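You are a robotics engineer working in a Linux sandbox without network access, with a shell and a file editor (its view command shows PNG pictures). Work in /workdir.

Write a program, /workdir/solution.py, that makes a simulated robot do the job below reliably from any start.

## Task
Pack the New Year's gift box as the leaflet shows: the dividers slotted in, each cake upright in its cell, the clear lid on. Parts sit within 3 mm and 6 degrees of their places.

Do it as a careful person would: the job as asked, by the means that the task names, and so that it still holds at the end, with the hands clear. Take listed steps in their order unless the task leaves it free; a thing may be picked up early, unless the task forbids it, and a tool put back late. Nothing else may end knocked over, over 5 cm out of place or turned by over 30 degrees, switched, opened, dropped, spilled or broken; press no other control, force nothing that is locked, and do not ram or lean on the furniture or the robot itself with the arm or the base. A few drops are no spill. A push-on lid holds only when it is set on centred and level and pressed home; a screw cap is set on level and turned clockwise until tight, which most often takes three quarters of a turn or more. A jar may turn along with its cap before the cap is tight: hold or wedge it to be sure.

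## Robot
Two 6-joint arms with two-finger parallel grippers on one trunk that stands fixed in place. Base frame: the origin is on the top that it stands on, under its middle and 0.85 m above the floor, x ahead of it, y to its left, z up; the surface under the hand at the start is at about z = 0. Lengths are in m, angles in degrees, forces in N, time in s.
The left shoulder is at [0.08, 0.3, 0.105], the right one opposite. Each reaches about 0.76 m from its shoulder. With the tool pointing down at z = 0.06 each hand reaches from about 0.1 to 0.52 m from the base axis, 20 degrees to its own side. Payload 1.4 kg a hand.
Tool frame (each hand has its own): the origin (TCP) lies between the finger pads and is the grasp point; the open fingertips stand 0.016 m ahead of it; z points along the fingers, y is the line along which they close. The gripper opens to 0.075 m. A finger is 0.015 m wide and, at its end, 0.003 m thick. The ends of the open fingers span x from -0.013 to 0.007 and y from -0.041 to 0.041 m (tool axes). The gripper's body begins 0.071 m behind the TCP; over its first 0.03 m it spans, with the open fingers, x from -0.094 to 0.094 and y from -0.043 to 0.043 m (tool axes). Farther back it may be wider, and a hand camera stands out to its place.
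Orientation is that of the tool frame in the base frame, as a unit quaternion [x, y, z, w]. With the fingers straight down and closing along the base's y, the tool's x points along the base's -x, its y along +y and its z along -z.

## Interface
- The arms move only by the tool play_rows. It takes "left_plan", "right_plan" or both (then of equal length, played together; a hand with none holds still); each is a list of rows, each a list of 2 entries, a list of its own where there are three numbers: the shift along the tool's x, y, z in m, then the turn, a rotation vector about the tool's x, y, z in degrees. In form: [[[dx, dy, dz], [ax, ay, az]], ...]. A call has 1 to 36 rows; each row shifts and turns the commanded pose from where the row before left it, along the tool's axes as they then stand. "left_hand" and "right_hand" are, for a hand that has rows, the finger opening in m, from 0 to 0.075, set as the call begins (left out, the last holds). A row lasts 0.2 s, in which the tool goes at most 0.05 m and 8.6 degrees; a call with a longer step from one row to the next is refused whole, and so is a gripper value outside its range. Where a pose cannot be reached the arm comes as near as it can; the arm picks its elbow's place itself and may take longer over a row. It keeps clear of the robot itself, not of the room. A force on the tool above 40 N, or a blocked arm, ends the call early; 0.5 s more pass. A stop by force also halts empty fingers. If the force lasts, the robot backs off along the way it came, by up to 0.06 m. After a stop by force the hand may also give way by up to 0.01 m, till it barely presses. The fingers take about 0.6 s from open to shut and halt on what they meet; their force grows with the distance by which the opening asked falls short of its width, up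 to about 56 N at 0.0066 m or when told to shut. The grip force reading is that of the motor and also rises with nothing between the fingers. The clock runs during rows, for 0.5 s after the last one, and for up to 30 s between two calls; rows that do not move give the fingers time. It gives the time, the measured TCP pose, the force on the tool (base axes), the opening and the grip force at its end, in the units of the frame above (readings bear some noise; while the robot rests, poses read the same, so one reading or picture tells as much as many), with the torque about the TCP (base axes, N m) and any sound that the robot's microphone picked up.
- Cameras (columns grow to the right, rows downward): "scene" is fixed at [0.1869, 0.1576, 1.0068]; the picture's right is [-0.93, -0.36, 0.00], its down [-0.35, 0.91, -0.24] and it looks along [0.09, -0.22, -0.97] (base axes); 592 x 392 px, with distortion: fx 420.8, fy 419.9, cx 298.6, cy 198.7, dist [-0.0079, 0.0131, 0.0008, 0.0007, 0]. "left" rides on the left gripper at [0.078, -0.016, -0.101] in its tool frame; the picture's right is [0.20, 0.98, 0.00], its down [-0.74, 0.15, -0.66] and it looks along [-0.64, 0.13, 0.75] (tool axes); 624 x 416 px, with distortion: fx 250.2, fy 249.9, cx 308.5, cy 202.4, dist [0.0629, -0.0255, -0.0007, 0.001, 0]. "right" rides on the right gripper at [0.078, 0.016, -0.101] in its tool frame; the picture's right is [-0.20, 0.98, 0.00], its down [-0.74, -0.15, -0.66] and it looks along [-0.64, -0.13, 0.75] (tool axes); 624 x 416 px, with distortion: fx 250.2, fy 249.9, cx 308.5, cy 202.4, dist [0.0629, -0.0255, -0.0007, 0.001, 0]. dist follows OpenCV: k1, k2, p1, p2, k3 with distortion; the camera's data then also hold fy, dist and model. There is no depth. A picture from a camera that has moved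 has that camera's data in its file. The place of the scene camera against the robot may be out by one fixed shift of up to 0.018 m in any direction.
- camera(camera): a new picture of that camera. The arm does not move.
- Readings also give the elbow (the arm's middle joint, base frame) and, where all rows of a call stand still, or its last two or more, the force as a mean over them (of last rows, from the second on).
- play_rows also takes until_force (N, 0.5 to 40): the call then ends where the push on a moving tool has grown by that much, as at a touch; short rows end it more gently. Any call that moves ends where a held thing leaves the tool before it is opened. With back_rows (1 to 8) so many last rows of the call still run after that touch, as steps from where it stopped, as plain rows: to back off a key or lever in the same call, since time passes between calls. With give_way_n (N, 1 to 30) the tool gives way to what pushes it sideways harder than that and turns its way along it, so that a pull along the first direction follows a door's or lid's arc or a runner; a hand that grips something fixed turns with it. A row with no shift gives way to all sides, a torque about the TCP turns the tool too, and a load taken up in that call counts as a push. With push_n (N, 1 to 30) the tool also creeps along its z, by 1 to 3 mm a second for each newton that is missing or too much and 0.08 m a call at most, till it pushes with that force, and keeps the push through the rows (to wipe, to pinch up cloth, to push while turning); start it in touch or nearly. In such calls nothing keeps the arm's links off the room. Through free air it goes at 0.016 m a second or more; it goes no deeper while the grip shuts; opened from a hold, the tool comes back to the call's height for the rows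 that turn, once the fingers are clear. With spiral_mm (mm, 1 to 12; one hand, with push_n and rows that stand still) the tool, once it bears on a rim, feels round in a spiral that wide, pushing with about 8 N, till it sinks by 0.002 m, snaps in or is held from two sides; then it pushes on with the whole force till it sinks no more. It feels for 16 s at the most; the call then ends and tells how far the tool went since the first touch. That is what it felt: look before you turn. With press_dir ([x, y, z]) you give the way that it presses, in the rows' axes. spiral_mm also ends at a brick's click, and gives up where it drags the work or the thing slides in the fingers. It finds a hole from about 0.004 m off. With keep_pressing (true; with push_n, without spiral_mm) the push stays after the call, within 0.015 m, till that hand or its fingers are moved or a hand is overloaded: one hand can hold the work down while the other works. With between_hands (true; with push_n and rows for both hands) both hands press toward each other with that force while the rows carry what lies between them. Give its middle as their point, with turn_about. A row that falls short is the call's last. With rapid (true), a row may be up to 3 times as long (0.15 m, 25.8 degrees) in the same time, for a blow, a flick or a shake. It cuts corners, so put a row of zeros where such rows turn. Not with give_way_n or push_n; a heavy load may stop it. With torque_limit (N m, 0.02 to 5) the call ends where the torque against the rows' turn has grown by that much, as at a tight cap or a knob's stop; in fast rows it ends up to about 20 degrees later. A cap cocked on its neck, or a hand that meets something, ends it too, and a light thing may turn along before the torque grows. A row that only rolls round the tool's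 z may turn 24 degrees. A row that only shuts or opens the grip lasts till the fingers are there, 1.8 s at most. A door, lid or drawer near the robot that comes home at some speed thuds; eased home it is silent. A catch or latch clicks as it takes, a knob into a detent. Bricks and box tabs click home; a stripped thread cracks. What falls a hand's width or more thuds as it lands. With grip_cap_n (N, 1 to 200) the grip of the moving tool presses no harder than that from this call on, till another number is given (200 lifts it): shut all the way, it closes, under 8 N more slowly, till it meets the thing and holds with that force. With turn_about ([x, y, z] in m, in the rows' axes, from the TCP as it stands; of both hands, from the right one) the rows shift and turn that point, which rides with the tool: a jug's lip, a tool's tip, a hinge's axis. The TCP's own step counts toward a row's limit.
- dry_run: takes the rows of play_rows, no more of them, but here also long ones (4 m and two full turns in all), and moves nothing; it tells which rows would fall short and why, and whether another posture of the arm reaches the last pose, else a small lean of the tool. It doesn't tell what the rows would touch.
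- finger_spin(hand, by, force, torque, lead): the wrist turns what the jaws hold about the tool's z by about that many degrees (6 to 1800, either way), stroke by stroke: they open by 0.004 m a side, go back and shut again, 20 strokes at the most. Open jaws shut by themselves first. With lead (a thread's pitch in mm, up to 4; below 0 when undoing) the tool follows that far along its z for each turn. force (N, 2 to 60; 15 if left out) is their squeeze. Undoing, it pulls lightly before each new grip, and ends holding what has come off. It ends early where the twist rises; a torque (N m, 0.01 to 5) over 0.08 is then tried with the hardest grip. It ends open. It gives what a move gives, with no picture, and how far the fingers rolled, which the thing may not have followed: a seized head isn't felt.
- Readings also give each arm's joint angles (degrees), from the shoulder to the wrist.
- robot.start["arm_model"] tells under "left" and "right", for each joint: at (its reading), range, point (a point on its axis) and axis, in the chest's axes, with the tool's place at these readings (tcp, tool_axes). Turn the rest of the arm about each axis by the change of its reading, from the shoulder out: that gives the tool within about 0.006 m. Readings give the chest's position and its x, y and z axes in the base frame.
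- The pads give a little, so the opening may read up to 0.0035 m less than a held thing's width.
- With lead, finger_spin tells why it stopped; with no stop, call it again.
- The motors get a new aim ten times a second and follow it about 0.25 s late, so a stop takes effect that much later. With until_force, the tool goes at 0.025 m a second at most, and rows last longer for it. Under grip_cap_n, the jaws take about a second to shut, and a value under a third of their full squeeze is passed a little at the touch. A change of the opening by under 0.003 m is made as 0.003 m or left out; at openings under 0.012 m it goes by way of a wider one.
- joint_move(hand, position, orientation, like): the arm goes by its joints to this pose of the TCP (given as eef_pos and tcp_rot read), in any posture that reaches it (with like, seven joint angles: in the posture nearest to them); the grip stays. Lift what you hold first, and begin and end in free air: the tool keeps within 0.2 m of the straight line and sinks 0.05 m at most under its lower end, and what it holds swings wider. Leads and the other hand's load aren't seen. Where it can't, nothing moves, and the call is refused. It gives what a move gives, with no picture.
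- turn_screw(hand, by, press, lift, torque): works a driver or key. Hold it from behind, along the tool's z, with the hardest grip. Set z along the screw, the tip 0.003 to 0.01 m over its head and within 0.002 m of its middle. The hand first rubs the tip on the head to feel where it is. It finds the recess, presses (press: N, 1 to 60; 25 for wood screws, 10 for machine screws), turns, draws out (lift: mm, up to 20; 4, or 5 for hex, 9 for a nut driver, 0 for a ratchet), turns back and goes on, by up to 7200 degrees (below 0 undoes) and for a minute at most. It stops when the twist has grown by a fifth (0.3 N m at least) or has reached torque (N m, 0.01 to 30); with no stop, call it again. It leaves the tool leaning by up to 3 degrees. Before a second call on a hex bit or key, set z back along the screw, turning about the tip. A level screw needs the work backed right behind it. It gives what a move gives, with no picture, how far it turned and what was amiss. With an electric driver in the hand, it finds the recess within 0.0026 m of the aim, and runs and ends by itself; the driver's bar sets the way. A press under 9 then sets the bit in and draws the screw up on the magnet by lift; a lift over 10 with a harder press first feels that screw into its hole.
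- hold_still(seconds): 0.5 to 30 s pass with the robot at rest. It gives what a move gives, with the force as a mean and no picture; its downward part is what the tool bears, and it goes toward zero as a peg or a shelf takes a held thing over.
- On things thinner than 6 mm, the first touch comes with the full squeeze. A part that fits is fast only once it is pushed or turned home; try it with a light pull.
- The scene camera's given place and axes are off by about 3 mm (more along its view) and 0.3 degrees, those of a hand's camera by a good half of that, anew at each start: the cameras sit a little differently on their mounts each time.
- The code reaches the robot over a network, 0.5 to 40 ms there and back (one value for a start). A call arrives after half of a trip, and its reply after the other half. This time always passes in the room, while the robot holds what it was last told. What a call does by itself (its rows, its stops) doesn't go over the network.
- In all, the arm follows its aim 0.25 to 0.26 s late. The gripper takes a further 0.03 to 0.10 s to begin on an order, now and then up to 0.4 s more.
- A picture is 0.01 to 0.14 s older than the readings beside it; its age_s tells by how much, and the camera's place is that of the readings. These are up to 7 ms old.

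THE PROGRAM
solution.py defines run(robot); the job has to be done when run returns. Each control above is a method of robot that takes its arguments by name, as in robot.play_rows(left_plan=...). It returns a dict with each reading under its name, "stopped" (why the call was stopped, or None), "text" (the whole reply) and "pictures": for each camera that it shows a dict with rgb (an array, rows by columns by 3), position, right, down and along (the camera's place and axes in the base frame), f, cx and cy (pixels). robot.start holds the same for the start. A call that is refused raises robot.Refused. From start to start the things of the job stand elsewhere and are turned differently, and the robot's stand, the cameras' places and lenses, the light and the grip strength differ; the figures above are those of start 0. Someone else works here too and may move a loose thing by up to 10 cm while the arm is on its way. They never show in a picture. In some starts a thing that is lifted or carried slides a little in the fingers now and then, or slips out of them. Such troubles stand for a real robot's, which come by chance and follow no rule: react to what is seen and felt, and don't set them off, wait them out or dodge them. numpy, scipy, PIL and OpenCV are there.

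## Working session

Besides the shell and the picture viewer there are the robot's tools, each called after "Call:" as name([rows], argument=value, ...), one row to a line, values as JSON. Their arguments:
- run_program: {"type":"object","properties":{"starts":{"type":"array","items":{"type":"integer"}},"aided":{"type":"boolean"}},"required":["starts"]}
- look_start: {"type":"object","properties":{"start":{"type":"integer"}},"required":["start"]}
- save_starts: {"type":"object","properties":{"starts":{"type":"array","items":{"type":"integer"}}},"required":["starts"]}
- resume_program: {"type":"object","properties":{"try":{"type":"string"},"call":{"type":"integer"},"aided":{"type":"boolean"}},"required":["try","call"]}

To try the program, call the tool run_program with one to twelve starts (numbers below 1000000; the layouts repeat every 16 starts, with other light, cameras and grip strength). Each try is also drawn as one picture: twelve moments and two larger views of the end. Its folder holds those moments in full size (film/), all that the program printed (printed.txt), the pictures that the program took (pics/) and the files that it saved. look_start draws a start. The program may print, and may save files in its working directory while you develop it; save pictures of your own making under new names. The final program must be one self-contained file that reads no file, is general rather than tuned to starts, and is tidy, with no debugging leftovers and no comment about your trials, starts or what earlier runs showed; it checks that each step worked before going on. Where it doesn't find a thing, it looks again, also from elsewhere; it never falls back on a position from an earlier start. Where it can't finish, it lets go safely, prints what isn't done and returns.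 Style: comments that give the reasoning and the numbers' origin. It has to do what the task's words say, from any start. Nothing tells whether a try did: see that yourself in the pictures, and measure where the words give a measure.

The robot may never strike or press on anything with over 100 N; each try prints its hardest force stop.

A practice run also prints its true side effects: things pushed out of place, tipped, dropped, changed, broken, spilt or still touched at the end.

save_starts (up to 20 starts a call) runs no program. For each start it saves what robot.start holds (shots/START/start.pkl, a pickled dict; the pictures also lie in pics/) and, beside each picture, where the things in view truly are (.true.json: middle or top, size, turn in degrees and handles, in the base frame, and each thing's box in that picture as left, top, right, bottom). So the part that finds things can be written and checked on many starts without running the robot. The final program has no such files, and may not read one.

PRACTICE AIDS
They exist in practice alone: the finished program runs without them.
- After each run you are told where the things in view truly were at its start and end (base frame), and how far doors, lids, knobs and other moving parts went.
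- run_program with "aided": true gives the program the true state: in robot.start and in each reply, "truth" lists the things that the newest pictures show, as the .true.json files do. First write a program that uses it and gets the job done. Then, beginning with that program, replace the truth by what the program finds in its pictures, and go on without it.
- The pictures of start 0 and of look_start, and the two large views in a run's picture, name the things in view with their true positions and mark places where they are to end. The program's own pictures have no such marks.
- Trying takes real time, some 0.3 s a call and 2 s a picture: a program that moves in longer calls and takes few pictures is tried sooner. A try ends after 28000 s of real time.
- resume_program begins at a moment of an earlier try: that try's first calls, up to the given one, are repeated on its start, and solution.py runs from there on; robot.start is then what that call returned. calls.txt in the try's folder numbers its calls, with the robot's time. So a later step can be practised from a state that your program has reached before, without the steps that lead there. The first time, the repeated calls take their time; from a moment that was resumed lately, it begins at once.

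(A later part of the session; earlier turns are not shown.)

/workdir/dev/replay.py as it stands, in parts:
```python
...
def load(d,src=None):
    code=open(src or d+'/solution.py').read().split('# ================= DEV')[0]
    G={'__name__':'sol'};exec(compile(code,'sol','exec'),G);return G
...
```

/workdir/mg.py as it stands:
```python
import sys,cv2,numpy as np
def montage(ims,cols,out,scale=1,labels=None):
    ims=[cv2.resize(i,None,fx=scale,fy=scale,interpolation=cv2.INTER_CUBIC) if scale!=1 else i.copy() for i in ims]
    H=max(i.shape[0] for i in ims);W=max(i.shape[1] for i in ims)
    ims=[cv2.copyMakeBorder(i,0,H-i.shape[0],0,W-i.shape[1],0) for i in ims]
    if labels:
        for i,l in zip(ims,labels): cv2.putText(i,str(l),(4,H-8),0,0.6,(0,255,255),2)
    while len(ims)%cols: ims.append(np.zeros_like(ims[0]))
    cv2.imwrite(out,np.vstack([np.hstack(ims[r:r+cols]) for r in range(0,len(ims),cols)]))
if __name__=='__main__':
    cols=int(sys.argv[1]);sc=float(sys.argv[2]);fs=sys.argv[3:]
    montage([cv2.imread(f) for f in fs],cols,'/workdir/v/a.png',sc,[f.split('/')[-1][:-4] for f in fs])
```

```bash
cd /workdir && cat src/p5.py src/log.py build.sh
```

```text
# ---------------------------------------------------------------- the job

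PADS = (0, 0, 11)  # tool frame: the part of the fingers that takes hold
# The gripper's body, as the robot's description bounds it.
BODY = np.array([(x, y, -71) for x in (-94, -47, 0, 47, 94) for y in (-43, 0, 43)], float)
LEANS = (0, 8, 16, 24, 32)


def hand_pose(point, yaw, lean):
    """The tool with its pads at point, the fingers leaning toward the direction yaw."""
    return upright(point, yaw) @ rigid(turn=(0, 180 - lean, 0)) @ inverse(rigid(PADS))


def hold_of(kind, twist, lean):
    """The tool in the part's frame.  Leaning lowers the tips' near corner, so rise."""
    return hand_pose(np.add(kind.grip, (0, 0, lean / 12)), twist, lean)


class Move(NamedTuple):
    """How one arm takes a thing, at the pose start, to the pose goal."""
    cost: float
    arm: Arm
    thing: Thing
    hold: np.ndarray
    start: np.ndarray
    goal: np.ndarray


class Job:
    def __init__(self, robot):
        self.robot = robot
        self.arms = [Arm(robot, "right"), Arm(robot, "left")]
        self.box, self.loose, self.packed = None, [], []
        self.load = None  # the thing in hand
        self.seat = self.held = None  # its pose in the tool frame: as gripped, as last seen
        self.busy, self.calibrated = list(self.arms), []
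        self.eye = Picture(robot.start["pictures"]["scene"]).pose[:3, 3]
        self.swung = False  # whether the parked arms must swing out of the picture

    # -- getting about

    def clear(self, pose, opening, ignore=(), gap=9):
        """Whether the hand and its load keep gap away from everything at this pose."""
        for arm in self.arms:
            # The robot won't bring a hand's camera within about 90 of an arm's foot.
            offset = (pose @ arm.mount)[:3, 3] - arm.pivots[0] * (1, 1, 0)
            if np.linalg.norm(offset[:2]) < 100 and offset[2] < 210:
                return False
        points = [BODY, *hand_pieces(opening)[:4]]
        if self.load:
            foot = self.load.kind.foot
            rim = np.vstack([foot] + [dots(a, b, 12) for a, b in zip(foot, np.roll(foot, 1, 0))])
            points.append(moved(self.held, rim))
        points = moved(pose, np.vstack(points))
        x, y, z = moved(inverse(self.box.pose), points).T
        # Behind the tray leans the leaflet, at 65 degrees; left of it stands the
        # scale, 70 above it; on the right lie flat packets.
        if np.any((x > 268 + 0.47 * z) | (y > TRAY_HIGH[1] + 20) & (z < 70 + gap)
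                  | (y < TRAY_LOW[1] - 10) & (z < 35 + gap)):
            return False
        return not any(np.any((thing.distance(points) < gap) & (z < thing.kind.height + gap))
                       for thing in [self.box] + self.loose if thing not in (*ignore, self.load))

    def travel(self, arm, goal, opening=None):
        """Go to goal, or above it: at the lowest level that passes over everything."""
        for other in self.busy:
            if other is not arm:
                self.park(other)
        self.busy = [arm]
        start, gape = arm.pose, max(arm.opening, opening or 0)
        count = 2 + int(np.linalg.norm(six_of(inverse(start) @ goal) * (1, 1, 1, 2, 2, 2)) / 10)
        lowest = min(start[2, 3], goal[2, 3])
        if self.load:
            # Whatever may have been moved meanwhile, only the lid's bow is over 45 high.
            lowest = max(lowest, (upright((0, 0, TRAY + 50)) @ inverse(self.held))[2, 3])
        for level in np.arange(lowest, 170, 6):
            ends = [raised(pose, max(0, level - pose[2, 3])) for pose in (start, goal)]
            first, last = (arm.solve(pose)[0] for pose in ends)
            if all(self.clear(arm.true_pose(angles)[0], gape)
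                   for angles in np.linspace(first, last, count)):
                break
        if ends[0][2, 3] > start[2, 3] + 2:
            arm.go(ends[0], pace=20)
        arm.get_in_step()
        arm.go(ends[1], pace=25 if self.load else 40, opening=opening)

    def park(self, arm):
        """Draw the arm back beside the tray, out of the other's way and of the picture."""
        outward, foot = np.sign(arm.pivots[0, 1]), arm.pivots[0] * (1, 1, 0)
        # Folded, it stays over its own foot.  If the scene camera stands behind
        # it, it also has to swing out and stretch, to take its elbow out of the view.
        stops = [(20, 200)] + [(70, 300)] * (self.swung and outward * self.eye[1] > 0)
        goals = [upright(foot, outward * turn) @ hand_pose((reach, 0, 140), 0, 0) for turn, reach in stops]
        if np.linalg.norm(arm.pose[:3, 3] - goals[-1][:3, 3]) > 30:
            if arm.pose[2, 3] < 110:
                arm.go(raised(arm.pose, 115 - arm.pose[2, 3]), pace=25)
            arm.get_in_step()
            arm.go(*goals, opening=WIDE)
        self.busy = [other for other in self.busy if other is not arm]

    # -- looking

    def in_box(self, pose):
        return self.box.distance(pose[:3, 3]) == 0

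    def overviews(self):
        """Pictures of the whole tray: from the scene camera, then from each hand."""
        for self.swung in (self.swung, True):
            for arm in self.arms:
                self.park(arm)
            yield Picture(self.robot.camera(camera="scene")["pictures"]["scene"])
        for arm in self.arms if self.box else ():
            middle = moved(self.box.pose, np.r_[(TRAY_LOW + TRAY_HIGH) / 2, 0])
            turned = upright(arm.pivots[0] * (1, 1, 0), arm.bearing(middle))
            self.calibrate(arm)
            self.travel(arm, turned @ hand_pose((330, 0, 190), 0, 25), WIDE)
            yield self.look(arm)

    def survey(self, kind):
        """Find the loose parts: all of them if possible, and at least one of this kind."""
        astray = [thing for thing in self.loose if self.in_box(thing.pose) and thing not in self.packed]
        due = [kind for kind, _ in STEPS[len(self.packed):]]
        for number, picture in enumerate(self.overviews()):
            view = TopView(picture)
            if not self.calibrated:
                self.box = view.box() or self.box
            if self.box is None:
                continue
            found = astray + view.loose_things(self.box, due)
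            # A hand sees only a part of the tray.
            self.loose = found + [thing for thing in self.loose if number > 1 and thing.kind is not kind
                                  and not any(other.distance(thing.place) < 15 for other in found)]
            if len(self.loose) >= len(due) or number and any(thing.kind is kind for thing in found):
                return
        raise Unfinished(f"no {kind.name} is to be seen" if self.box else "the box is not to be seen")

    def look(self, arm):
        """Take a picture from the hand, and correct the arm by the box if it shows."""
        picture = arm.picture()
        things = [(thing.kind.shape, inverse(arm.camera) @ thing.pose)
                  for thing in self.packed if thing.kind.round]
        if self.load:
            things.append((self.load.kind.gripped, inverse(arm.mount) @ self.held))
        pieces = [piece for shape, pose in things for piece in shape.seen_from(pose)]
        picture.box_seen = arm.sight(picture, BOX, self.box.pose, picture.covering(pieces, 4))
        picture.pose = arm.camera
        return picture

    def calibrate(self, arm):
        """Look at the box from several sides, so that the arm learns its errors."""
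        seen, bearing = 0, arm.bearing(self.box.place)
        for turn, height in ((0, 125), (40, 100), (-40, 100), (0, 90), (20, 140), (-20, 140)):
            if arm in self.calibrated:
                return
            # From afar the hand leans, or it would neither reach the box nor see it.
            for short, lean in ((-20, 0), (0, 0), (20, 0), (20, 12), (20, 24), (50, 24), (80, 32), (120, 40)):
                place = moved(upright(self.box.place, bearing + turn), (-short, 0, height))
                goal = hand_pose(place, bearing + turn, lean)
                if arm.elbow_bend(goal) > 40:
                    self.travel(arm, goal, WIDE)
                    picture = self.look(arm)
                    arm.place_camera(picture)
                    seen += picture.box_seen
                    break
            if seen == 3:
                self.calibrated.append(arm)
        if arm not in self.calibrated:
            raise Unfinished(f"the {arm.side} hand's camera does not make out the box")

    def screen(self, arm, picture, thing, pose):
        """A mask of where a thing at pose has no outline to be seen."""
        eye, place = arm.camera[:3, 3], pose[:3, 3]
        walls = [(shape, self.box.pose @ where) for shape, where in WALLS]
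        pieces = []
        for shape, where in walls + [(other.kind.shape, other.pose)
                                     for other in self.loose + self.packed if other is not thing]:
            eye_at, thing_at = moved(inverse(where), [eye, place])
            if shape.colour in ("box", "gold"):
                in_front = eye_at[1] * thing_at[1] < 0
            else:
                in_front = eye_at[:2] @ thing_at[:2] < 0
            # Where things of one colour overlap, there is no edge between them.
            if in_front or shape.colour == thing.kind.shape.colour:
                pieces += shape.seen_from(inverse(arm.camera) @ where)
        return picture.covering(pieces)

    def follow(self, arm, thing, doubt):
        """Look at a standing thing and note where it is; False if it isn't there."""
        picture = self.look(arm)
        height = TRAY + self.in_box(thing.pose) * (7 if thing.kind is LID else FLOOR)
        level = raised(thing.pose, height - thing.place[2])
        guess, slope = arm.expect(level)
        before = slope @ arm.covariance @ slope.T + spread(doubt, doubt, 0.5, 0.3, 0.3, doubt / 3)
        fit = Fit(picture, thing.kind.shape, guess, before, self.screen(arm, picture, thing, level))
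        if fit.good(20, 0.5):
            turn = 0 if thing.kind.round else fit.change[5]
            thing.pose = upright(moved(level, fit.change[:3]), yaw_of(level) + turn)
        return fit.good(20, 0.5)

    def follow_load(self, arm):
        """Look at the load and note how it sits in the fingers; False if it isn't made out."""
        picture = self.look(arm)
        screen = self.screen(arm, picture, self.load, arm.pose @ self.held)
        pads = inverse(self.seat) @ rigid(PADS)
        _, slope = slopes(lambda six: six_of(pads @ nudge(six) @ inverse(pads)), np.zeros(6))
        # It can slide and pivot in the pads' plane; a card can do nothing else.
        loose = 0.2 if self.load.kind in (LONG, SHORT) else 1
        firm, slid = (Fit(picture, self.load.kind.gripped, inverse(arm.mount) @ self.seat,
                          slope @ spread(play, loose, play, loose, 1.3 * play, loose) @ slope.T, screen)
                      for play in (0.8, 5))
        # The freer fit scatters by about 1 mm and 1 degree: a slide is well beyond that.
        slide = np.linalg.solve(slope, slid.change)
        beyond = np.linalg.norm(slide[:3]) > 3 or abs(slide[4]) > (4 if self.load.kind.round else 2.5)
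        if beyond and slid.good(25, 0.6) and slid.met > firm.met:
            self.seat = self.held = arm.mount @ slid.pose
        elif firm.good(15, 0.5):
            self.held = arm.mount @ firm.pose
        else:
            return False
        return True

    # -- planning

    def stance(self, arm, thing, hold, pose):
        """The easiest way to hold a thing at pose's place: (cost, its pose), or None.

        The robot's aim scatters the more in the joints, the straighter the elbow
        is, so a straight elbow costs; over the box twice as much as elsewhere.
        """
        in_box = self.in_box(pose)
        bearing = arm.bearing(pose[:3, 3]) - yaw_of(hold) - 180
        if thing.kind.round:
            yaws = bearing + np.array([0, 25, -25, 50, -50, 75, -75])
        else:
            yaws = yaw_of(pose) + np.array([0, 180])
        for turn, yaw in sorted((abs(wrapped(yaw - bearing)), yaw) for yaw in yaws):
            turned = upright(pose[:3, 3], yaw)
            if self.clear(turned @ hold, thing.kind.gape, [thing] + [self.box] * int(in_box), 4):
                bend = arm.elbow_bend(turned @ hold)
                if bend and arm.elbow_bend(raised(turned @ hold, 45), 3) > 30:
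                    return turn / 20 + (1 + in_box) * (max(0, 80 - bend) / 10) ** 2, turned
                if thing.kind.round:
                    break
        return None

    def plan(self, things, goal):
        """The easiest Move of one of these things to goal, or None."""
        kind, moves = things[0].kind, []
        twists = (0, 20, -20, 40, -40, 60, -60) if kind is LID else (0,)
        for arm, twist, lean in product(self.arms, twists, LEANS):
            hold = hold_of(kind, twist, lean)
            end = self.stance(arm, things[0], hold, goal)
            for thing in things if end else ():
                start = self.stance(arm, thing, hold, thing.pose)
                if start:
                    cost = (start[0] + end[0] + (lean / 14) ** 2 + (arm not in self.busy)
                            + np.linalg.norm(thing.place - goal[:3, 3]) / 200)
                    moves.append(Move(cost, arm, thing, hold, start[1], end[1]))
        return min(moves, key=lambda move: move.cost, default=None)

    def free_places(self, kind):
        """Bare places on the tray for a kind of thing, those between the arms first."""
        (x0, y0), (x1, y1) = TRAY_LOW + 45, TRAY_HIGH - 45
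        places = moved(self.box.pose, np.mgrid[x0:x1:15, y0:y1:15, :1].reshape(3, -1).T)
        room = np.min([thing.distance(places) for thing in [self.box] + self.loose], 0)
        places = places[room > 48]
        reach = [np.linalg.norm(places[:, :2] - arm.pivots[0, :2], axis=1) for arm in self.arms]
        return places[np.argsort(np.max(reach, 0))]

    def choose(self, things, goal):
        """The next Move: to goal, or to a place from which the other arm does better."""
        best = self.plan(things, goal)
        least = best.cost if best else np.inf
        if least > RELAY_COST and things[0].kind.round:
            for place in self.free_places(things[0].kind)[:1]:
                between = Thing(things[0].kind, upright(place))
                first, second = self.plan(things, between.pose), self.plan([between], goal)
                if first and second and first.cost + second.cost + RELAY_COST < least:
                    return first
        return best

    # -- handling

    def take(self, move):
        """Grasp a thing.  False if it isn't where it was, or isn't held."""
        arm, thing, kind = move.arm, move.thing, move.thing.kind
        thing.pose = move.start
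        # Between its neighbours in the box, a cake leaves 6 mm a side for the fingers.
        gape = min(kind.gape, 41) if kind.round and self.in_box(thing.pose) else kind.gape
        over = kind.height - kind.grip[2] + 5  # the lift that brings the tips level with its top
        self.travel(arm, raised(thing.pose @ move.hold, over + 22), WIDE)
        if not self.follow(arm, thing, 7):
            return False
        arm.go(raised(thing.pose @ move.hold, over + 6), pace=15, opening=gape)
        for lift in (over + 6, 0):
            for _ in range(4):
                if not self.follow(arm, thing, 2):
                    return False
                goal = raised(thing.pose @ move.hold, lift)
                pads = moved(arm.pose, PADS)
                shift = moved(goal, PADS) - pads
                turn = six_of(goal @ inverse(arm.pose))[3:]
                level = abs(shift[2]) < (4 if lift else 1.5) and abs(turn[:2]).max() < 2.5
                if level and np.linalg.norm(shift[:2]) < (3 if lift else 1.8) and abs(turn[2]) < 2:
                    break
                if level:
                    arm.trim(pads, shift, turn[2])
                else:
                    arm.go(goal, pace=10)
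            if lift:
                arm.go(thing.pose @ move.hold, pace=10)
        if not self.close_on(arm, kind):
            return False
        # The pads have drawn the thing into their middle plane.
        self.load, self.held = thing, inverse(arm.pose) @ thing.pose
        self.seat = self.held = rigid(moved(self.held, kind.grip) * (0, -1, 0)) @ self.held
        return True

    def close_on(self, arm, kind):
        """Close the fingers with the kind's force; False if they don't meet its width."""
        if not kind.round:
            arm.set_fingers(0, kind.force)
            return abs(arm.opening - kind.width) < 8
        # The cap on the force is passed by far at the touch, so a cake is
        # pinched instead, a little deeper each time, until the force is there.
        opening = kind.width
        for _ in range(6):
            arm.pinch(opening)
            if arm.squeeze > 0.65 * kind.force:
                return arm.opening < 36
            opening = min(opening, arm.opening) - kind.give * (kind.force - arm.squeeze)
        return False

    def aim(self, arm, goal, tolerance, below, above):
        """Bring the load's foot to goal, looking again after each step."""
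        kind = self.load.kind
        for attempt in range(9):
            self.follow_load(arm)
            pose = arm.pose @ self.held
            off = moved(inverse(goal) @ pose, kind.foot) - kind.foot
            turn = six_of(goal @ inverse(pose))[3:]
            level = -below < off[:, 2].min() and off[:, 2].max() < above and abs(turn[:2]).max() < 3.5
            miss = np.linalg.norm(off[:, :2].mean(0)) if kind.round else abs(off[:, :2]).max()
            if level and miss < tolerance * (1 + attempt / 10):
                return True
            if level and miss < 5:
                arm.trim(pose[:3, 3], goal[:3, 3] - pose[:3, 3], turn[2] * (not kind.round))
            else:
                arm.go(goal @ inverse(self.held), pace=12)
        return False

    def carry(self, arm, *poses, **how):
        """Move the load through these poses."""
        arm.go(*(pose @ inverse(self.held) for pose in poses), **how)

    def lower(self, arm, *poses, slack):
        """Lower the load through poses; False if a corner of it stays slack above the last."""
        self.carry(arm, *poses, pace=5, touching=True)
        self.follow_load(arm)
        return moved(inverse(poses[-1]) @ arm.pose @ self.held, self.load.kind.foot)[:, 2].max() < slack

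    def slot_in(self, arm, goal):
        """Put a divider into its grooves.  The box's rim is 22 above its floor."""
        if self.load.kind is SHORT:
            entered = (self.aim(arm, raised(goal, 34), 1.1, 4.5, 6)
                       and self.lower(arm, raised(goal, 12), slack=7))
        else:
            # Its lower corners are square, with 1 mm to spare, and the grooves
            # are 3.5 deep.  So the near corner goes in first, halfway out of its
            # groove, and is drawn against the wall while the far one follows.
            def tilted(along, height, tilt):
                return goal @ rigid((along - 87, 0, height), (0, -tilt, 0)) @ rigid((87, 0, 0))

            entered = (self.aim(arm, tilted(0.8, 29, 5), 1.0, 4, 6)
                       and self.lower(arm, tilted(0.8, 14.5, 5), slack=5.5)
                       and self.lower(arm, tilted(-3.5, 14, 5), tilted(-3.5, 11, 0), slack=8))
        return entered and self.lower(arm, raised(goal, -3), slack=6.5)

    def cover(self, arm, goal):
        """Put the lid on."""
        if not self.aim(arm, raised(goal, 42), 1.5, 4, 6):
            return False
        self.carry(arm, raised(goal, 27), pace=6, touching=True)
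        return (self.aim(arm, raised(goal, 27), 1.1, 4, 5)
                and self.lower(arm, raised(goal, 9), slack=7)
                and self.lower(arm, raised(goal, -4), slack=7.5))

    def set_in(self, arm, goal):
        """Stand a cake in its cell."""
        if not (self.aim(arm, raised(goal, 34), 2, 5, 6) and self.lower(arm, raised(goal, 16), slack=6)):
            return False
        self.carry(arm, raised(goal, 1.5), pace=6, touching=True)
        return self.aim(arm, raised(goal, 1), 1.2, 4, 2.5)

    def set_down(self, arm, goal):
        """Stand the load on the tray."""
        return self.lower(arm, raised(goal, 10), raised(goal, -1), slack=7)

    def put(self, arm, goal):
        """Lift the load and set it down at goal.  False if it was lost, or wouldn't go in."""
        kind = self.load.kind
        way = self.cover if kind is LID else self.set_in if kind.round else self.slot_in
        if not self.in_box(goal):
            way = self.set_down
        for attempt in range(6):
            if attempt: print("put again", kind.name)
            try:
                start = arm.pose @ self.held
                top = max(TRAY + 30, start[2, 3] + 10, (goal[2, 3] + 42) * self.in_box(start))
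                self.carry(arm, raised(start, (top - start[2, 3]) / 2), raised(start, top - start[2, 3]),
                           pace=10, touching=True)
                self.follow_load(arm)
                self.travel(arm, raised(goal, 42 if kind is LID else 36) @ inverse(self.held))
                if way(arm, goal):
                    self.load.pose = goal
                    return True
            except Halted as reason:
                print("halted", kind.name, str(reason)[:75], arm.opening, arm.squeeze)
                if arm.squeeze < 0.6 or not self.follow_load(arm):
                    return False
        raise Unfinished(f"the {kind.name} does not go into its place")

    def let_go(self, arm):
        """Open by 5 mm a side, which the next cake leaves room for, and rise."""
        self.load = None
        arm.set_fingers(max(arm.opening + 11, 14))
        start = arm.pose
        arm.go(raised(start, 15), raised(start, 30), pace=10)

    def sits(self, arm, thing, goal):
        """Whether a thing that was just let go is seen at goal."""
        misses = [np.zeros(2)]
        for lift in (0, 35):
            if lift:
                arm.go(raised(arm.pose, lift), pace=20)
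            if self.follow(arm, thing, 1.5):
                misses.append((thing.place - goal[:3, 3])[:2])
                if np.linalg.norm(misses[-1]) < 2:
                    break
        print(thing.kind.name, *[m.round(1) for m in misses[1:]])
        return np.linalg.norm(np.mean(misses, 0)) < 2

    def step(self, kind, slot):
        goal = self.box.pose @ slot
        for attempt in range(8):
            if attempt or self.packed:
                self.survey(kind)
            things = [thing for thing in self.loose if thing.kind is kind]
            move = self.choose([thing for thing in things if self.in_box(thing.pose)] or things, goal)
            if move is None:
                raise Unfinished(f"no arm can bring a {kind.name} to its place")
            self.calibrate(move.arm)
            try:
                done = self.take(move) and self.put(move.arm, move.goal)
            except Halted as reason:
                print("halted in take", kind.name, reason)
                done = False
            if not done:
                print("failed", kind.name, bool(self.load))
            self.let_go(move.arm)
            if done and self.in_box(move.goal) and self.sits(move.arm, move.thing, goal):
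                self.packed.append(move.thing)
                return
        raise Unfinished(f"a {kind.name} could not be packed")


RELAY_COST = 10


def run(robot):
    job = Job(robot)
    try:
        job.survey(LONG)
        for kind, slot in STEPS:
            job.step(kind, slot)
        for arm in job.arms:
            job.park(arm)
    except (Unfinished, Halted) as reason:
        print("Not done:", reason)


# ================= DEV LOGGING (not part of the final program)
import pickle as _pk, traceback as _tb
_LOG=[]
def _strip(r):
    r=dict(r)
    if r.get('pictures'): r['pictures']={c:{k:v for k,v in p.items() if k!='rgb'} for c,p in r['pictures'].items()}
    return r
class _Rec:
    def __init__(s,robot): s._r=robot;s.start=robot.start;s.Refused=robot.Refused
    def __getattr__(s,n):
        f=getattr(s._r,n)
        def call(**k):
            r=f(**k);_LOG.append((n,k,_strip(r)));return r
        return call
_run=run
def run(robot):
    try: _run(_Rec(robot))
    except Exception: print(_tb.format_exc()[-1500:])
    _pk.dump((robot.start,_LOG),open('log.pkl','wb'))
#!/bin/sh
cd /workdir/src; cat p1.py p2.py p3.py p4.py p5.py > ../solution.py; [ "$1" = final ] || cat log.py >> ../solution.py; python3 -m py_compile ../solution.py
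```

```bash
cd /workdir && cat dev/replay.py dev/lk.py dev/lib.py && ls runs | tail -30
```

```text
"""replay.py RUN [first last] : trace of a logged run; pictures of fits for calls first..last"""
import sys,os,pickle,glob,time
os.environ['PARTS']=''
from PIL import Image
import numpy as np, cv2
sys.path.insert(0,'/workdir')
from mg import montage
np.set_printoptions(precision=1,suppress=True,linewidth=220)
import re
V=os.environ.get('V')
class End(BaseException): pass
class Fake:
    class Refused(Exception): pass
    def __init__(s,d):
        s.start,s.log=pickle.load(open(d+'/log.pkl','rb'));s.n=0
        s.files=[f for f in sorted(glob.glob(d+'/pics/*.png'),key=lambda f:int(os.path.basename(f).split('_')[0])) if not os.path.basename(f).startswith('000')]
        s.k=0;s.truth=s.start.get('truth',[]);s.time=0
    def __getattr__(s,name):
        def call(**k):
            if s.n>=len(s.log): raise End()
            n,kk,r=s.log[s.n];s.n+=1
            if n!=name: print('DIVERGED',s.n,n,name);raise End()
            if isinstance(r,str): raise s.Refused(r)
            r=dict(r)
            if r.get('pictures'):
                P={}
                for c,p in r['pictures'].items():
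                    f=s.files[s.k];s.k+=1;assert c in f,(c,f)
                    P[c]=dict(p,rgb=np.array(Image.open(f).convert('RGB')))
                r['pictures']=P
            s.truth=r.get('truth',s.truth);s.time=r.get('time',s.time);s.last=r
            return r
        return call
def load(d,src=None):
    code=open(src or d+'/solution.py').read().split('# ================= DEV')[0]
    G={'__name__':'sol'};exec(compile(code,'sol','exec'),G);return G
def draw(pic,items=(),box=None,s=1.5,gam=.65,text=''):
    x0,y0,x1,y1=box or (0,0,pic.columns,pic.rows)
    im=((pic.rgb[y0:y1,x0:x1,::-1].clip(0,255)/255.)**gam*255).astype(np.uint8);im=cv2.resize(im,None,fx=s,fy=s,interpolation=cv2.INTER_CUBIC)
    for P,col in items:
        for p in P: cv2.circle(im,tuple(np.round(((np.array(p)-[x0,y0]+.5)*s-.5)*16).astype(int).clip(-10**6,10**6).tolist()),14,col,-1,16,4)
    cv2.putText(im,text,(4,16),0,.5,(0,255,255),1,16)
    return im
def marks(pic,shape,pose,hidden=0):
    out=[];hidden=pic.hidden|hidden
    for P,uv,n,F,l in shape.edge_sets(pic,pose,2):
        k=pic.shows(uv,hidden)
        if not k.any(): continue
        f,ok=pic.find_edges(F,uv[k],n[k],2,l);ok&=abs(((f-uv[k])*n[k]).sum(1))<1
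        out+=[(uv[k][ok],(0,255,0)),(uv[k][~ok],(255,255,0))]
    return out
def replay(d,first=10**9,last=0,src=None,trace=(0,10**9),hook=None):
    G=load(d,src);R=Fake(d);fits=[];S={}
    def say(*a):
        f=S.pop('f',[]) if a[0].strip() in('load','thing') else []
        if a[0].strip()=='go': S['f']=[]
        if trace[0]<=R.n<=trace[1]: print(re.sub(r'(?<=\d)\. ',' ',re.sub(' +',' ',' '.join(str(x) for x in(R.n,*a,*f)))).replace('[ ','['))
    F0=G['Fit'].__init__
    def init(s,pic,shape,guess,cov,hidden=0,*a,**k):
        F0(s,pic,shape,guess,cov,hidden,*a,**k)
        if first<=R.n<=last: fits.append((R.n,pic,shape,s,hidden))
        if pic.columns>600:
            if V: say('   fit',getattr(shape,'colour','finger'),'%d/%d'%(s.met,s.due),s.change,'sd',np.sqrt(np.diag(s.covariance)))
            else: S.setdefault('f',[]).append('%d/%d'%(s.met,s.due))
    G['Fit'].__init__=init
    def wrap(cls,name):
        f=getattr(cls,name)
        def w(s,*a,**k):
            if cls.__name__=='Job': S['job']=s
            if name not in QUIET and name not in('lower','let_go','take'): say('>',name,*[getattr(x,'side',None) or getattr(x,'name',None) or '' for x in a])
            r=f(s,*a,**k)
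            if name=='go':
                e=G['six_of'](G['inverse'](a[-1])@s.pose);say('  go',s.side[0],'z%.0f'%a[-1][2,3],'miss',e,*(('q',s.angles.round(),'t%.0f'%R.time) if V else ()))
            elif name=='set_fingers': say('  fingers',a,'%.1f'%s.opening,R.last[s.side+'_grip_force'])
            elif name=='follow_load' and S['job'].load:
                j=S['job'];P=a[0].pose@j.held;say('  load',r,'box',rel(j,P),'held',G['six_of'](j.held)[:3],tr(j,j.load.kind,P))
            elif name=='follow': say('  thing',r,rel(s,a[1].pose),tr(s,a[1].kind,a[1].pose))
            elif r is False or r is np.False_: say('<',name,r)
            return r
        setattr(cls,name,w)
    def rel(j,P):
        Q=G['inverse'](j.box.pose)@P;y=G['yaw_of'](Q);return np.r_[Q[:3,3],G['six_of'](G['upright']((0,0,0),-y)@Q)[3:5],y]
    def tr(j,kind,P):
        if True:
            b=[t for t in R.truth if t['name']=='gift box'] or [t for n,k,r in R.log if not isinstance(r,str) for t in r.get('truth',[]) if t['name']=='gift box']
            if not b: return ''
            S['box']=G['upright']((1000*b[0]['centre'][0],1000*b[0]['centre'][1],11),b[0]['yaw']+90)
        T=[t for t in R.truth if kind.name in t['name'] and 'foot_top_z' in t]
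        if not T: return 'T?'
        q=(G['inverse'](j.box.pose)@P)[:3,3]
        c=[G['moved'](G['inverse'](S['box']),1000*np.array(t['centre'][:2]+t['foot_top_z'][:1])) for t in T]
        i=np.argmin([np.linalg.norm(x-q) for x in c]);return 'T %s tilt %s'%(c[i],T[i].get('tilt'))
    QUIET={'go','set_fingers','follow','follow_load'}
    for n in 'survey calibrate take put aim let_go step slot_in cover set_in sits lower follow follow_load park'.split()+list(G.get('TRACE',[])):
        if hasattr(G['Job'],n): wrap(G['Job'],n)
    for n in('go','set_fingers'): wrap(G['Arm'],n)
    if hook: hook(G,R,S)
    try: G['run'](R)
    except End: print('end of log')
    return G,R,S,fits
def show(fits,cols=3,box=None,s=1.0):
    ims={}
    for n,pic,shape,f,h in fits: ims.setdefault(n,[pic,[]])[1].extend(marks(pic,shape,f.pose,h))
    L=[draw(p,m,box if p.columns>600 else None,s,text=str(n)) for n,(p,m) in ims.items()]
    H,W=max(i.shape[0] for i in L),max(i.shape[1] for i in L);cols=min(cols,len(L))
    o=np.zeros((H*-(-len(L)//cols),W*cols,3),np.uint8)
    for k,i in enumerate(L): o[k//cols*H:k//cols*H+i.shape[0],k%cols*W:k%cols*W+i.shape[1]]=i
    cv2.imwrite('/workdir/v/a.png',o)
if __name__=='__main__':
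    d='/workdir/runs/'+sys.argv[1];a=[int(x) for x in sys.argv[2:6]]
    tr_=(a[0],a[1]) if a else (0,10**9);f,l=(a[2],a[3]) if len(a)>2 else (10**9,0)
    def stop(G,R,S): R.log=R.log[:max(tr_[1],l)+1] if tr_[1]<len(R.log) and not R.start.get('truth') else R.log
    G,R,S,fits=replay(d,f,l,os.environ.get('SRC'),tr_,stop)
    if fits: show(fits,int(os.environ.get('COLS',3)),eval(os.environ.get('BOX','(150,40,470,330)')),float(os.environ.get('S',1.6)))
import sys;sys.path.insert(0,'/workdir/dev')
from replay import *
def grab(run,ns,src=None):
    out={}
    def stop(G,R,S): R.log=R.log[:max(ns)+1]
    G,R,S,fits=replay('/workdir/runs/'+run,min(ns),max(ns),src,(0,0),stop)
    for n,pic,shape,f,h in fits:
        if n in ns: out[n]=(pic,shape,f,h)
    return G,out
if __name__=='__main__':
    G,o=grab(sys.argv[1],[int(x) for x in sys.argv[2:]]);L=[];B=eval(os.environ.get("BOX","(215,130,385,300)"))
    pickle.dump({n:p.rgb for n,(p,*_) in o.items()},open('/tmp/rgb.pkl','wb'))
    A=[draw(p,marks(p,s,f.pose,h),B,1.9,text=str(n)) for n,(p,s,f,h) in o.items()]
    K=[cv2.cvtColor(cv2.resize((p.likeness(s.colour)[B[1]:B[3],B[0]:B[2]]*255).astype(np.uint8),None,fx=1.9,fy=1.9),8) for n,(p,s,f,h) in o.items()]
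    cv2.imwrite('/workdir/v/a.png',np.vstack([np.hstack(A),np.hstack(K)]))
import sys,pickle,json,glob,os
sys.path.insert(0,'/workdir')
from mg import montage
for f in os.environ.get('PARTS','p1 p2 p3 p4 p5').split():
    if os.path.exists(f'/workdir/src/{f}.py'): exec(compile(open(f'/workdir/src/{f}.py').read(),f'/workdir/src/{f}.py','exec'))
np.set_printoptions(precision=2,suppress=True,linewidth=200)
def draw(pic,items=(),box=None,s=1.5,gam=.65):
    x0,y0,x1,y1=box or (0,0,pic.columns,pic.rows)
    im=((pic.rgb[y0:y1,x0:x1,::-1].clip(0,255)/255.)**gam*255).astype(np.uint8);im=cv2.resize(im,None,fx=s,fy=s,interpolation=cv2.INTER_CUBIC)
    for P,col in items:
        for p in P: cv2.circle(im,tuple(np.round(((np.array(p)-[x0,y0]+.5)*s-.5)*16).astype(int).clip(-10**6,10**6).tolist()),14,col,-1,16,4)
    return im
def marks(pic,shape,pose,hidden=0):
    out=[];hidden=pic.hidden|hidden
    for P,uv,n,F,l in shape.edge_sets(pic,pose,2):
        k=pic.shows(uv,hidden)
        if not k.any(): continue
        f,ok=pic.find_edges(F,uv[k],n[k],2,l);ok&=abs(((f-uv[k])*n[k]).sum(1))<1
        out+=[(uv[k][ok],(0,255,0)),(uv[k][~ok],(255,255,0))]
    return out
def start(i): return pickle.load(open(f'/workdir/shots/{i}/start.pkl','rb'))
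def truth(i):
    T={}
    for c in('scene','left','right'):
        for t in json.load(open(f'/workdir/shots/{i}/pics/000_{c}.true.json'))['things']:
            if 'size' in t: T[t['name'],tuple(t['centre'])]=t
    return list(T.values())
def tool_of(r,h): return rigid(1000*np.array(r[h+'_eef_pos']),Rotation.from_quat(r[h+'_tcp_rot']).as_rotvec(degrees=True))
006_start1
006_start3
007_start0
007_start1
007_start4
007_start8
008_start0
008_start1
008_start4
008_start8
009_start8
010_start0
010_start1
010_start14
010_start19
010_start4
010_start8
011_start0
011_start19
011_start7
011_start8
012_start0
012_start19
012_start8
013_start19
013_start8
014_start0
014_start19
014_start7
014_start8
```

```bash
cd /workdir && cat runs/014_start0/printed.txt; python3 dev/replay.py 014_start0 0 2000 > /tmp/t0.txt; wc /tmp/t0.txt; grep -n "step\|sits\|False" /tmp/t0.txt | head -80
```

```text
long divider [ 0.5 -0.3]
short divider [-0.  -0.8]
short divider [ 0.2 -0.5]
short divider [-0.2 -0.5]
green tea cake [-0.5 -0.7]
canele [-0.4  0.4]
strawberry cake [-3.4  1.5]
canele [-0.5 -0.1]
halted canele stopped in row 1 (left hand): the held thing left the tool; the commanded p 28.6 1.4
failed canele True
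Traceback (most recent call last):
  File "solution.py", line 1395, in run
    try: _run(_Rec(robot))
         ~~~~^^^^^^^^^^^^^
  File "solution.py", line 1372, in run
    job.step(kind, slot)
    ~~~~~~~~^^^^^^^^^^^^
  File "solution.py", line 1344, in step
    self.survey(kind)
    ~~~~~~~~~~~^^^^^^
  File "solution.py", line 1020, in survey
    for number, picture in enumerate(self.overviews()):
                           ~~~~~~~~~^^^^^^^^^^^^^^^^^^
  File "solution.py", line 1007, in overviews
    self.park(arm)
    ~~~~~~~~~^^^^^
  File "solution.py", line 989, in park
    stops = [(20, 200)] + [(70, 300)] * (self.swung and outward * self.eye[1] > 0)
                          ~~~~~~~~~~~~^~~~~~~~~~~~~~~~~~~~~~~~~~~~~~~~~~~~~~~~~~~~
TypeError: can't multiply sequence by non-int of type 'numpy.bool'

  364  4310 18800 /tmp/t0.txt
6:3 > step long divider 
36:31 > sits right 
39:32 > step short divider 
69:55 > sits right 
72:56 > step short divider 
101:81 load False box [-0.8 -0.1 5.3 -0.1 0 -0 ] held [22.7 0 29.9] T [-1 -0.2 5 ] tilt 1 189/195 15/32 15/36
104:83 > sits right 
107:84 > step short divider 
137:107 > sits right 
140:108 > step green tea cake 
169:131 load False box [21.4 65 4.7 0.1 0.9 47.4] held [7.8 -0.1 43.2] T [20.9 65.2 5 ] tilt 0 86/95 13/21 13/21
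172:133 > sits right 
175:134 > step canele 
211:162 > sits right 
212:163 thing False [22 22 5 0 0 40.9] T [19.6 22 8 ] tilt 3 60/152 20/52
216:165 > step strawberry cake 
243:187 load False box [22.3 -22.1 20.8 -0.2 0 33 ] held [4.7 -0.5 44.9] T [17.5 -22.6 23 ] tilt 1 77/166 23/47 31/55
246:189 load False box [22 -21.2 6.7 0.1 -0 33 ] held [4.7 -0.5 44.9] T [18.5 -22.4 9 ] tilt 1 72/157 14/37 17/33
249:191 > sits right 
250:192 thing False [22 -22 5 0 0 33.] T [17.3 -21.7 8 ] tilt 3 44/183 30/65
254:194 > step canele 
288:221 > sits right 
291:222 > step canele 
343:275 load False box [-20.7 64.5 9.1 0.2 -0.4 -54.2] held [11.1 -0.8 39.5] T [-19.5 62.2 7 ] tilt 4 107/113 13/21 15/38
345:277 load False box [-17.3 66.6 9.1 0.1 -0.5 -53.1] held [11.1 -0.8 39.5] T [-17 64.8 7 ] tilt 4 111/117 13/25 15/28
349:281 load False box [-20.1 69.1 7.9 0.6 0.1 -53.3] held [10.9 -0.8 39.6] T [-19.4 66.3 6 ] tilt 2 106/110 8/12 8/12
350:283 load False box [-20 64.8 8.8 -0.1 -0.5 -53.5] held [10.9 -0.8 39.6] T [-18.5 62.4 7 ] tilt 2 106/111 8/21 22/36
352:285 load False box [-20.8 64.4 7.5 -0 -0.4 -53.6] held [10.9 -0.8 39.6] T [-19.5 62.2 6 ] tilt 3 110/112 9/19 20/37
354:287 load False box [-22.1 66.4 7.2 -0.1 0 -53.6] held [10.9 -0.8 39.6] T [-20.9 63.9 6 ] tilt 3 105/110 11/13 10/12
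355:287 < put FalseTraceback (most recent call last):
  File "/workdir/dev/replay.py", line 113, in <module>
    G,R,S,fits=replay(d,f,l,os.environ.get('SRC'),tr_,stop)
               ~~~~~~^^^^^^^^^^^^^^^^^^^^^^^^^^^^^^^^^^^^^^
  File "/workdir/dev/replay.py", line 98, in replay
    try: G['run'](R)
         ~~~~~~~~^^^
  File "sol", line 1372, in run
  File "/workdir/dev/replay.py", line 71, in w
    r=f(s,*a,**k)
  File "sol", line 1344, in step
  File "/workdir/dev/replay.py", line 71, in w
    r=f(s,*a,**k)
  File "sol", line 1020, in survey
  File "sol", line 1007, in overviews
  File "/workdir/dev/replay.py", line 71, in w
    r=f(s,*a,**k)
  File "sol", line 989, in park
TypeError: can't multiply sequence by non-int of type 'numpy.bool'
```

View /workdir/runs/014_start0/film.png

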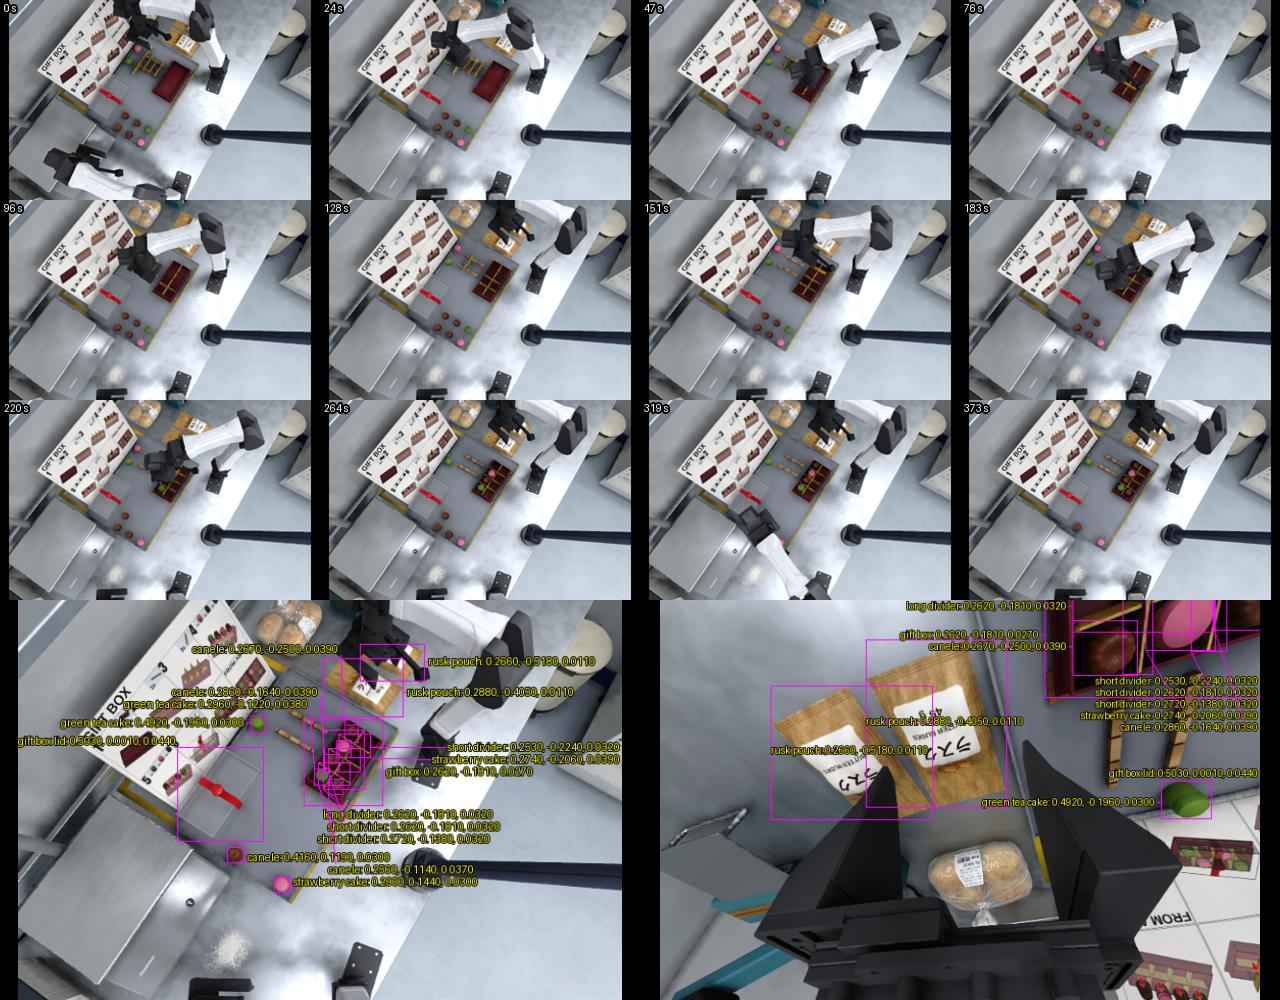

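```bash
cd /workdir && sed -n 140,256p /tmp/t0.txt; python3 - <<'E'
import pickle
s,log=pickle.load(open('/workdir/runs/014_start0/log.pkl','rb'))
last=None
for i,(n,k,r) in enumerate(log):
    for t in r.get('truth',[]):
        if t['name']=='gift box':
            v=(t['centre'],t['yaw'],t.get('tilt'),t.get('foot_top_z'))
            if v!=last: print(i+1,v)
            last=v
E
```

```text
108 > step green tea cake 
108 > survey green tea cake
108 > park right
109 go r z115 miss [-0.1 -0.1 -0.1 -0.1 -0.3 0 ]
110 go r z151 miss [-0.4 -1.8 -1 0.2 -0.3 -0.3]
110 > park left
111 > calibrate right
112 go r z88 miss [1.8 0.9 0.5 0.3 0.1 0.4]
113 thing True [-35 263.4 4.2 0 0 70.8] T [-32.5 261.6 0 ] tilt 0 0/0 80/80
114 go r z76 miss [1.6 0.9 1.7 0.2 0.1 -0.1]
115 thing True [-35.8 264.1 3.9 0 0 70.8] T [-32.5 261.6 0 ] tilt 0 0/0 80/80
116 go r z60 miss [1.7 0.1 1.1 0.1 0.3 -0.1]
117 thing True [-35.9 263.5 3.7 0 0 70.8] T [-32.5 261.6 0 ] tilt 0 0/0 79/80
118 fingers (32.7,) 32.8 0.1
119 fingers (29.1,) 29.1 2.6
119 > put right 
120 go r z85 miss [-0.2 0.1 3.2 0 0 0 ]
121 load True box [-36.4 265.6 26.9 -0.2 -0.6 70.7] held [7.7 -0.3 43.3] T [-34.7 262.2 23 ] tilt 0 0/0 47/55 49/56
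122 go r z111 miss [-0.9 0.2 1.6 -0 -0.1 0 ]
124 go r z111 miss [-0.9 -0.3 1 0 0.6 0.1]
124 > set_in right 
124 > aim right 
125 load True box [23.5 65.5 55.4 -0.1 0.7 47.3] held [7.9 -0.3 43.2] T [21.9 65.4 56 ] tilt 0 91/98 54/56 54/56
126 go r z94 miss [-0.5 -0.4 0.8 0.1 0.2 0.2]
127 load True box [22.5 65.9 38.6 -0.1 0.2 47.3] held [7.9 -0.2 43.2] T [21.9 65.4 39 ] tilt 0 96/103 53/55 54/56
128 go r z76 miss [-1.5 0.2 -0.1 0.1 0.2 -0 ]
129 load True box [22.7 66.9 21.3 0.2 0.1 47.4] held [7.8 -0.1 43.2] T [21.7 66.4 21 ] tilt 0 92/99 44/46 46/47
130 go r z61 miss [0.8 -0.4 1.3 -0.1 0.8 0 ]
130 > aim right 
131 load False box [21.4 65 4.7 0.1 0.9 47.4] held [7.8 -0.1 43.2] T [20.9 65.2 5 ] tilt 0 86/95 13/21 13/21
132 fingers (40.1,) 40.0 0.0
133 go r z89 miss [-1.4 0.8 1.6 -0.1 0.3 -0 ]
133 > sits right 
134 thing True [21.6 65.3 5.1 0 0 47.4] T [21.9 65.4 5 ] tilt 0 112/129 37/50
green tea cake [-0.5 -0.7]
134 > step canele 
134 > survey canele
134 > park right
135 go r z115 miss [-2.8 0.3 -0.9 -0 -0.6 -0 ]
136 go r z151 miss [-1.3 1.4 -2.3 -0.4 -0.2 -0.2]
136 > park left
137 > calibrate right
138 go r z88 miss [-0.2 -1.4 0.4 0.1 0.2 0.3]
139 thing True [31 264.4 2.8 0 0 63.3] T [32.6 262 0 ] tilt 0 0/0 62/86
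140 go r z75 miss [-0.1 -0.3 1 0.1 0 0.2]
141 thing True [30.3 265.2 2.9 0 0 63.3] T [32.6 262 0 ] tilt 0 0/0 56/80
142 go r z59 miss [-2.3 -1.1 -2.6 0 -0.2 0.2]
143 thing True [30.1 265.4 3.6 0 0 63.3] T [32.6 262 0 ] tilt 0 0/0 43/75
144 go r z60 miss [-2.4 -1 -1.7 -0 -0.4 0.2]
145 thing True [30.5 264.6 3.4 0 0 63.3] T [32.6 262 0 ] tilt 0 0/0 60/79
146 go r z59 miss [-1.3 -0.3 0.2 0 -0.2 0.2]
147 thing True [30.5 264.8 3.8 0 0 63.3] T [32.6 262 0 ] tilt 0 0/0 47/75
148 fingers (32.7,) 33.0 0.1
149 fingers (29.1,) 29.4 2.5
149 > put right 
150 go r z82 miss [-2 0.7 0.6 -0.1 -0.3 -0 ]
151 load True box [30.9 266.3 29.4 0.4 -0 63.3] held [7.7 -0.1 40.9] T [33.6 262.2 26 ] tilt 0 0/0 33/49 35/48
152 go r z108 miss [-2.7 0.5 1.4 -0 -0.1 0 ]
153 go r z108 miss [-0.4 -0.5 0.2 0 0.2 0.1]
153 > set_in right 
153 > aim right 
154 load True box [22.5 21.8 56.6 -0 0.3 40.8] held [7.8 -0.1 40.4] T [22.3 21.6 57 ] tilt 1 103/109 49/60 49/60
155 go r z91 miss [-0.2 -0.1 -1 0 -0.1 0.1]
156 load True box [21.9 21.1 40 -0.5 0.2 40.8] held [7.9 -0.4 40.2] T [21.3 21.5 40 ] tilt 2 107/117 48/60 52/60
157 go r z73 miss [-0.6 1.1 0.9 -0.1 0.1 -0.3]
158 load True box [22.4 24.7 20 0.6 -0.7 41.4] held [7.1 0.2 40.9] T [21.9 23.6 20 ] tilt 2 115/126 26/44 26/43
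159 go r z59 miss [-0 0.1 2.2 -0.1 0.3 0.2]
159 > aim right 
160 load True box [22.2 21.8 4.3 -0.3 0.5 40.7] held [7.3 -0.3 40.9] T [21.3 21.5 5 ] tilt 1 122/135 18/24 19/24
161 fingers (40.4,) 39.8 0.1
162 go r z87 miss [-0.7 0.4 0.7 -0.1 -0.1 -0.1]
162 > sits right 
163 thing False [22 22 5 0 0 40.9] T [19.6 22 8 ] tilt 3 60/152 20/52
164 go r z121 miss [-1.2 0.3 0.2 -0.1 -0.4 0 ]
165 thing True [21.5 22.3 5 0 0 40.9] T [19.6 22 8 ] tilt 3 84/137 38/57
canele [-0.4  0.4]
165 > step strawberry cake 
165 > survey strawberry cake
165 > park right
166 go r z151 miss [-0.6 0.3 -1.1 -0.2 -0.5 0 ]
166 > park left
167 > calibrate right
168 go r z88 miss [-0.6 -0.6 -0.5 0.1 -0.2 0.4]
169 thing True [231.5 -46.4 0.3 0 0 14 ] T [229 -51.2 0 ] tilt 0 0/0 86/87
170 go r z72 miss [0.6 -0.7 2.5 0 0.1 -0 ]
171 thing True [232.4 -46 0.3 0 0 14 ] T [229 -51.2 0 ] tilt 0 0/0 81/83
172 go r z56 miss [-0.9 -0.6 1 0 0 -0.1]
173 thing True [231.9 -46.2 -0 0 0 14 ] T [229 -51.2 0 ] tilt 0 0/0 82/84
174 fingers (32.7,) 33.0 0.1
175 fingers (29.1,) 29.4 1.4
176 fingers (31.580000000000002,) 32.2 0.0
177 fingers (27.98,) 27.2 4.5
177 > put right 
178 go r z83 miss [0 0.2 2.2 -0 0.1 0 ]
179 load True box [232.4 -45.8 27.4 -0 -0.1 14 ] held [6.4 0.5 42.3] T [228.2 -52.4 27 ] tilt 0 0/0 41/61 38/54
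180 go r z110 miss [-0.2 0.4 0.8 -0.1 -0.2 -0 ]
182 go r z110 miss [-0.2 -0.7 -0.5 0.2 -0.2 0.4]
182 > set_in right 
182 > aim right 
183 load True box [22.6 -22.5 56.5 -0.3 0 32.5] held [6.5 0.5 42.2] T [20.7 -22.9 57 ] tilt 1 80/158 40/61 38/55
184 go r z93 miss [0.7 1 0.8 -0.3 0.3 -0.1]
185 load True box [23.1 -21.1 35.7 0.1 0.3 33.2] held [4.7 -0.5 44.9] T [18.3 -21.4 39 ] tilt 0 85/162 38/62 43/62
186 go r z77 miss [-0.2 -0.2 0.2 0.2 0 -0.1]
187 load False box [22.3 -22.1 20.8 -0.2 0 33 ] held [4.7 -0.5 44.9] T [17.5 -22.6 23 ] tilt 1 77/166 23/47 31/55
188 go r z63 miss [-0.4 0.5 -0.1 -0.2 -0 -0 ]
188 > aim right 
189 load False box [22 -21.2 6.7 0.1 -0 33 ] held [4.7 -0.5 44.9] T [18.5 -22.4 9 ] tilt 1 72/157 14/37 17/33
190 fingers (38.2,) 38.1 0.1
191 go r z92 miss [-0.2 -0.1 0.1 0.1 0.1 0.1]
191 > sits right 
192 thing False [22 -22 5 0 0 33.] T [17.3 -21.7 8 ] tilt 3 44/183 30/65
193 go r z127 miss [-0 0.1 -0.3 -0 -0.1 0 ]
194 thing True [18.4 -21.1 5 0 0 33 ] T [17.3 -21.7 8 ] tilt 3 102/172 46/56
strawberry cake [-3.4  1.5]
194 > step canele 
194 > survey canele
194 > park right
2 ([0.261, -0.18, 0.025], -101.0, 0, [0.011, 0.038])
24 ([0.26, -0.18, 0.025], -102.0, 0, [0.011, 0.038])
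26 ([0.26, -0.181, 0.025], -101.0, 0, [0.011, 0.038])
28 ([0.26, -0.181, 0.025], -102.0, 0, [0.011, 0.038])
50 ([0.26, -0.181, 0.025], -101.0, 0, [0.011, 0.038])
132 ([0.259, -0.181, 0.025], -101.0, 0, [0.011, 0.038])
161 ([0.26, -0.181, 0.025], -102.0, 0, [0.011, 0.038])
162 ([0.262, -0.181, 0.027], -103.0, 3, [0.011, 0.043])
```

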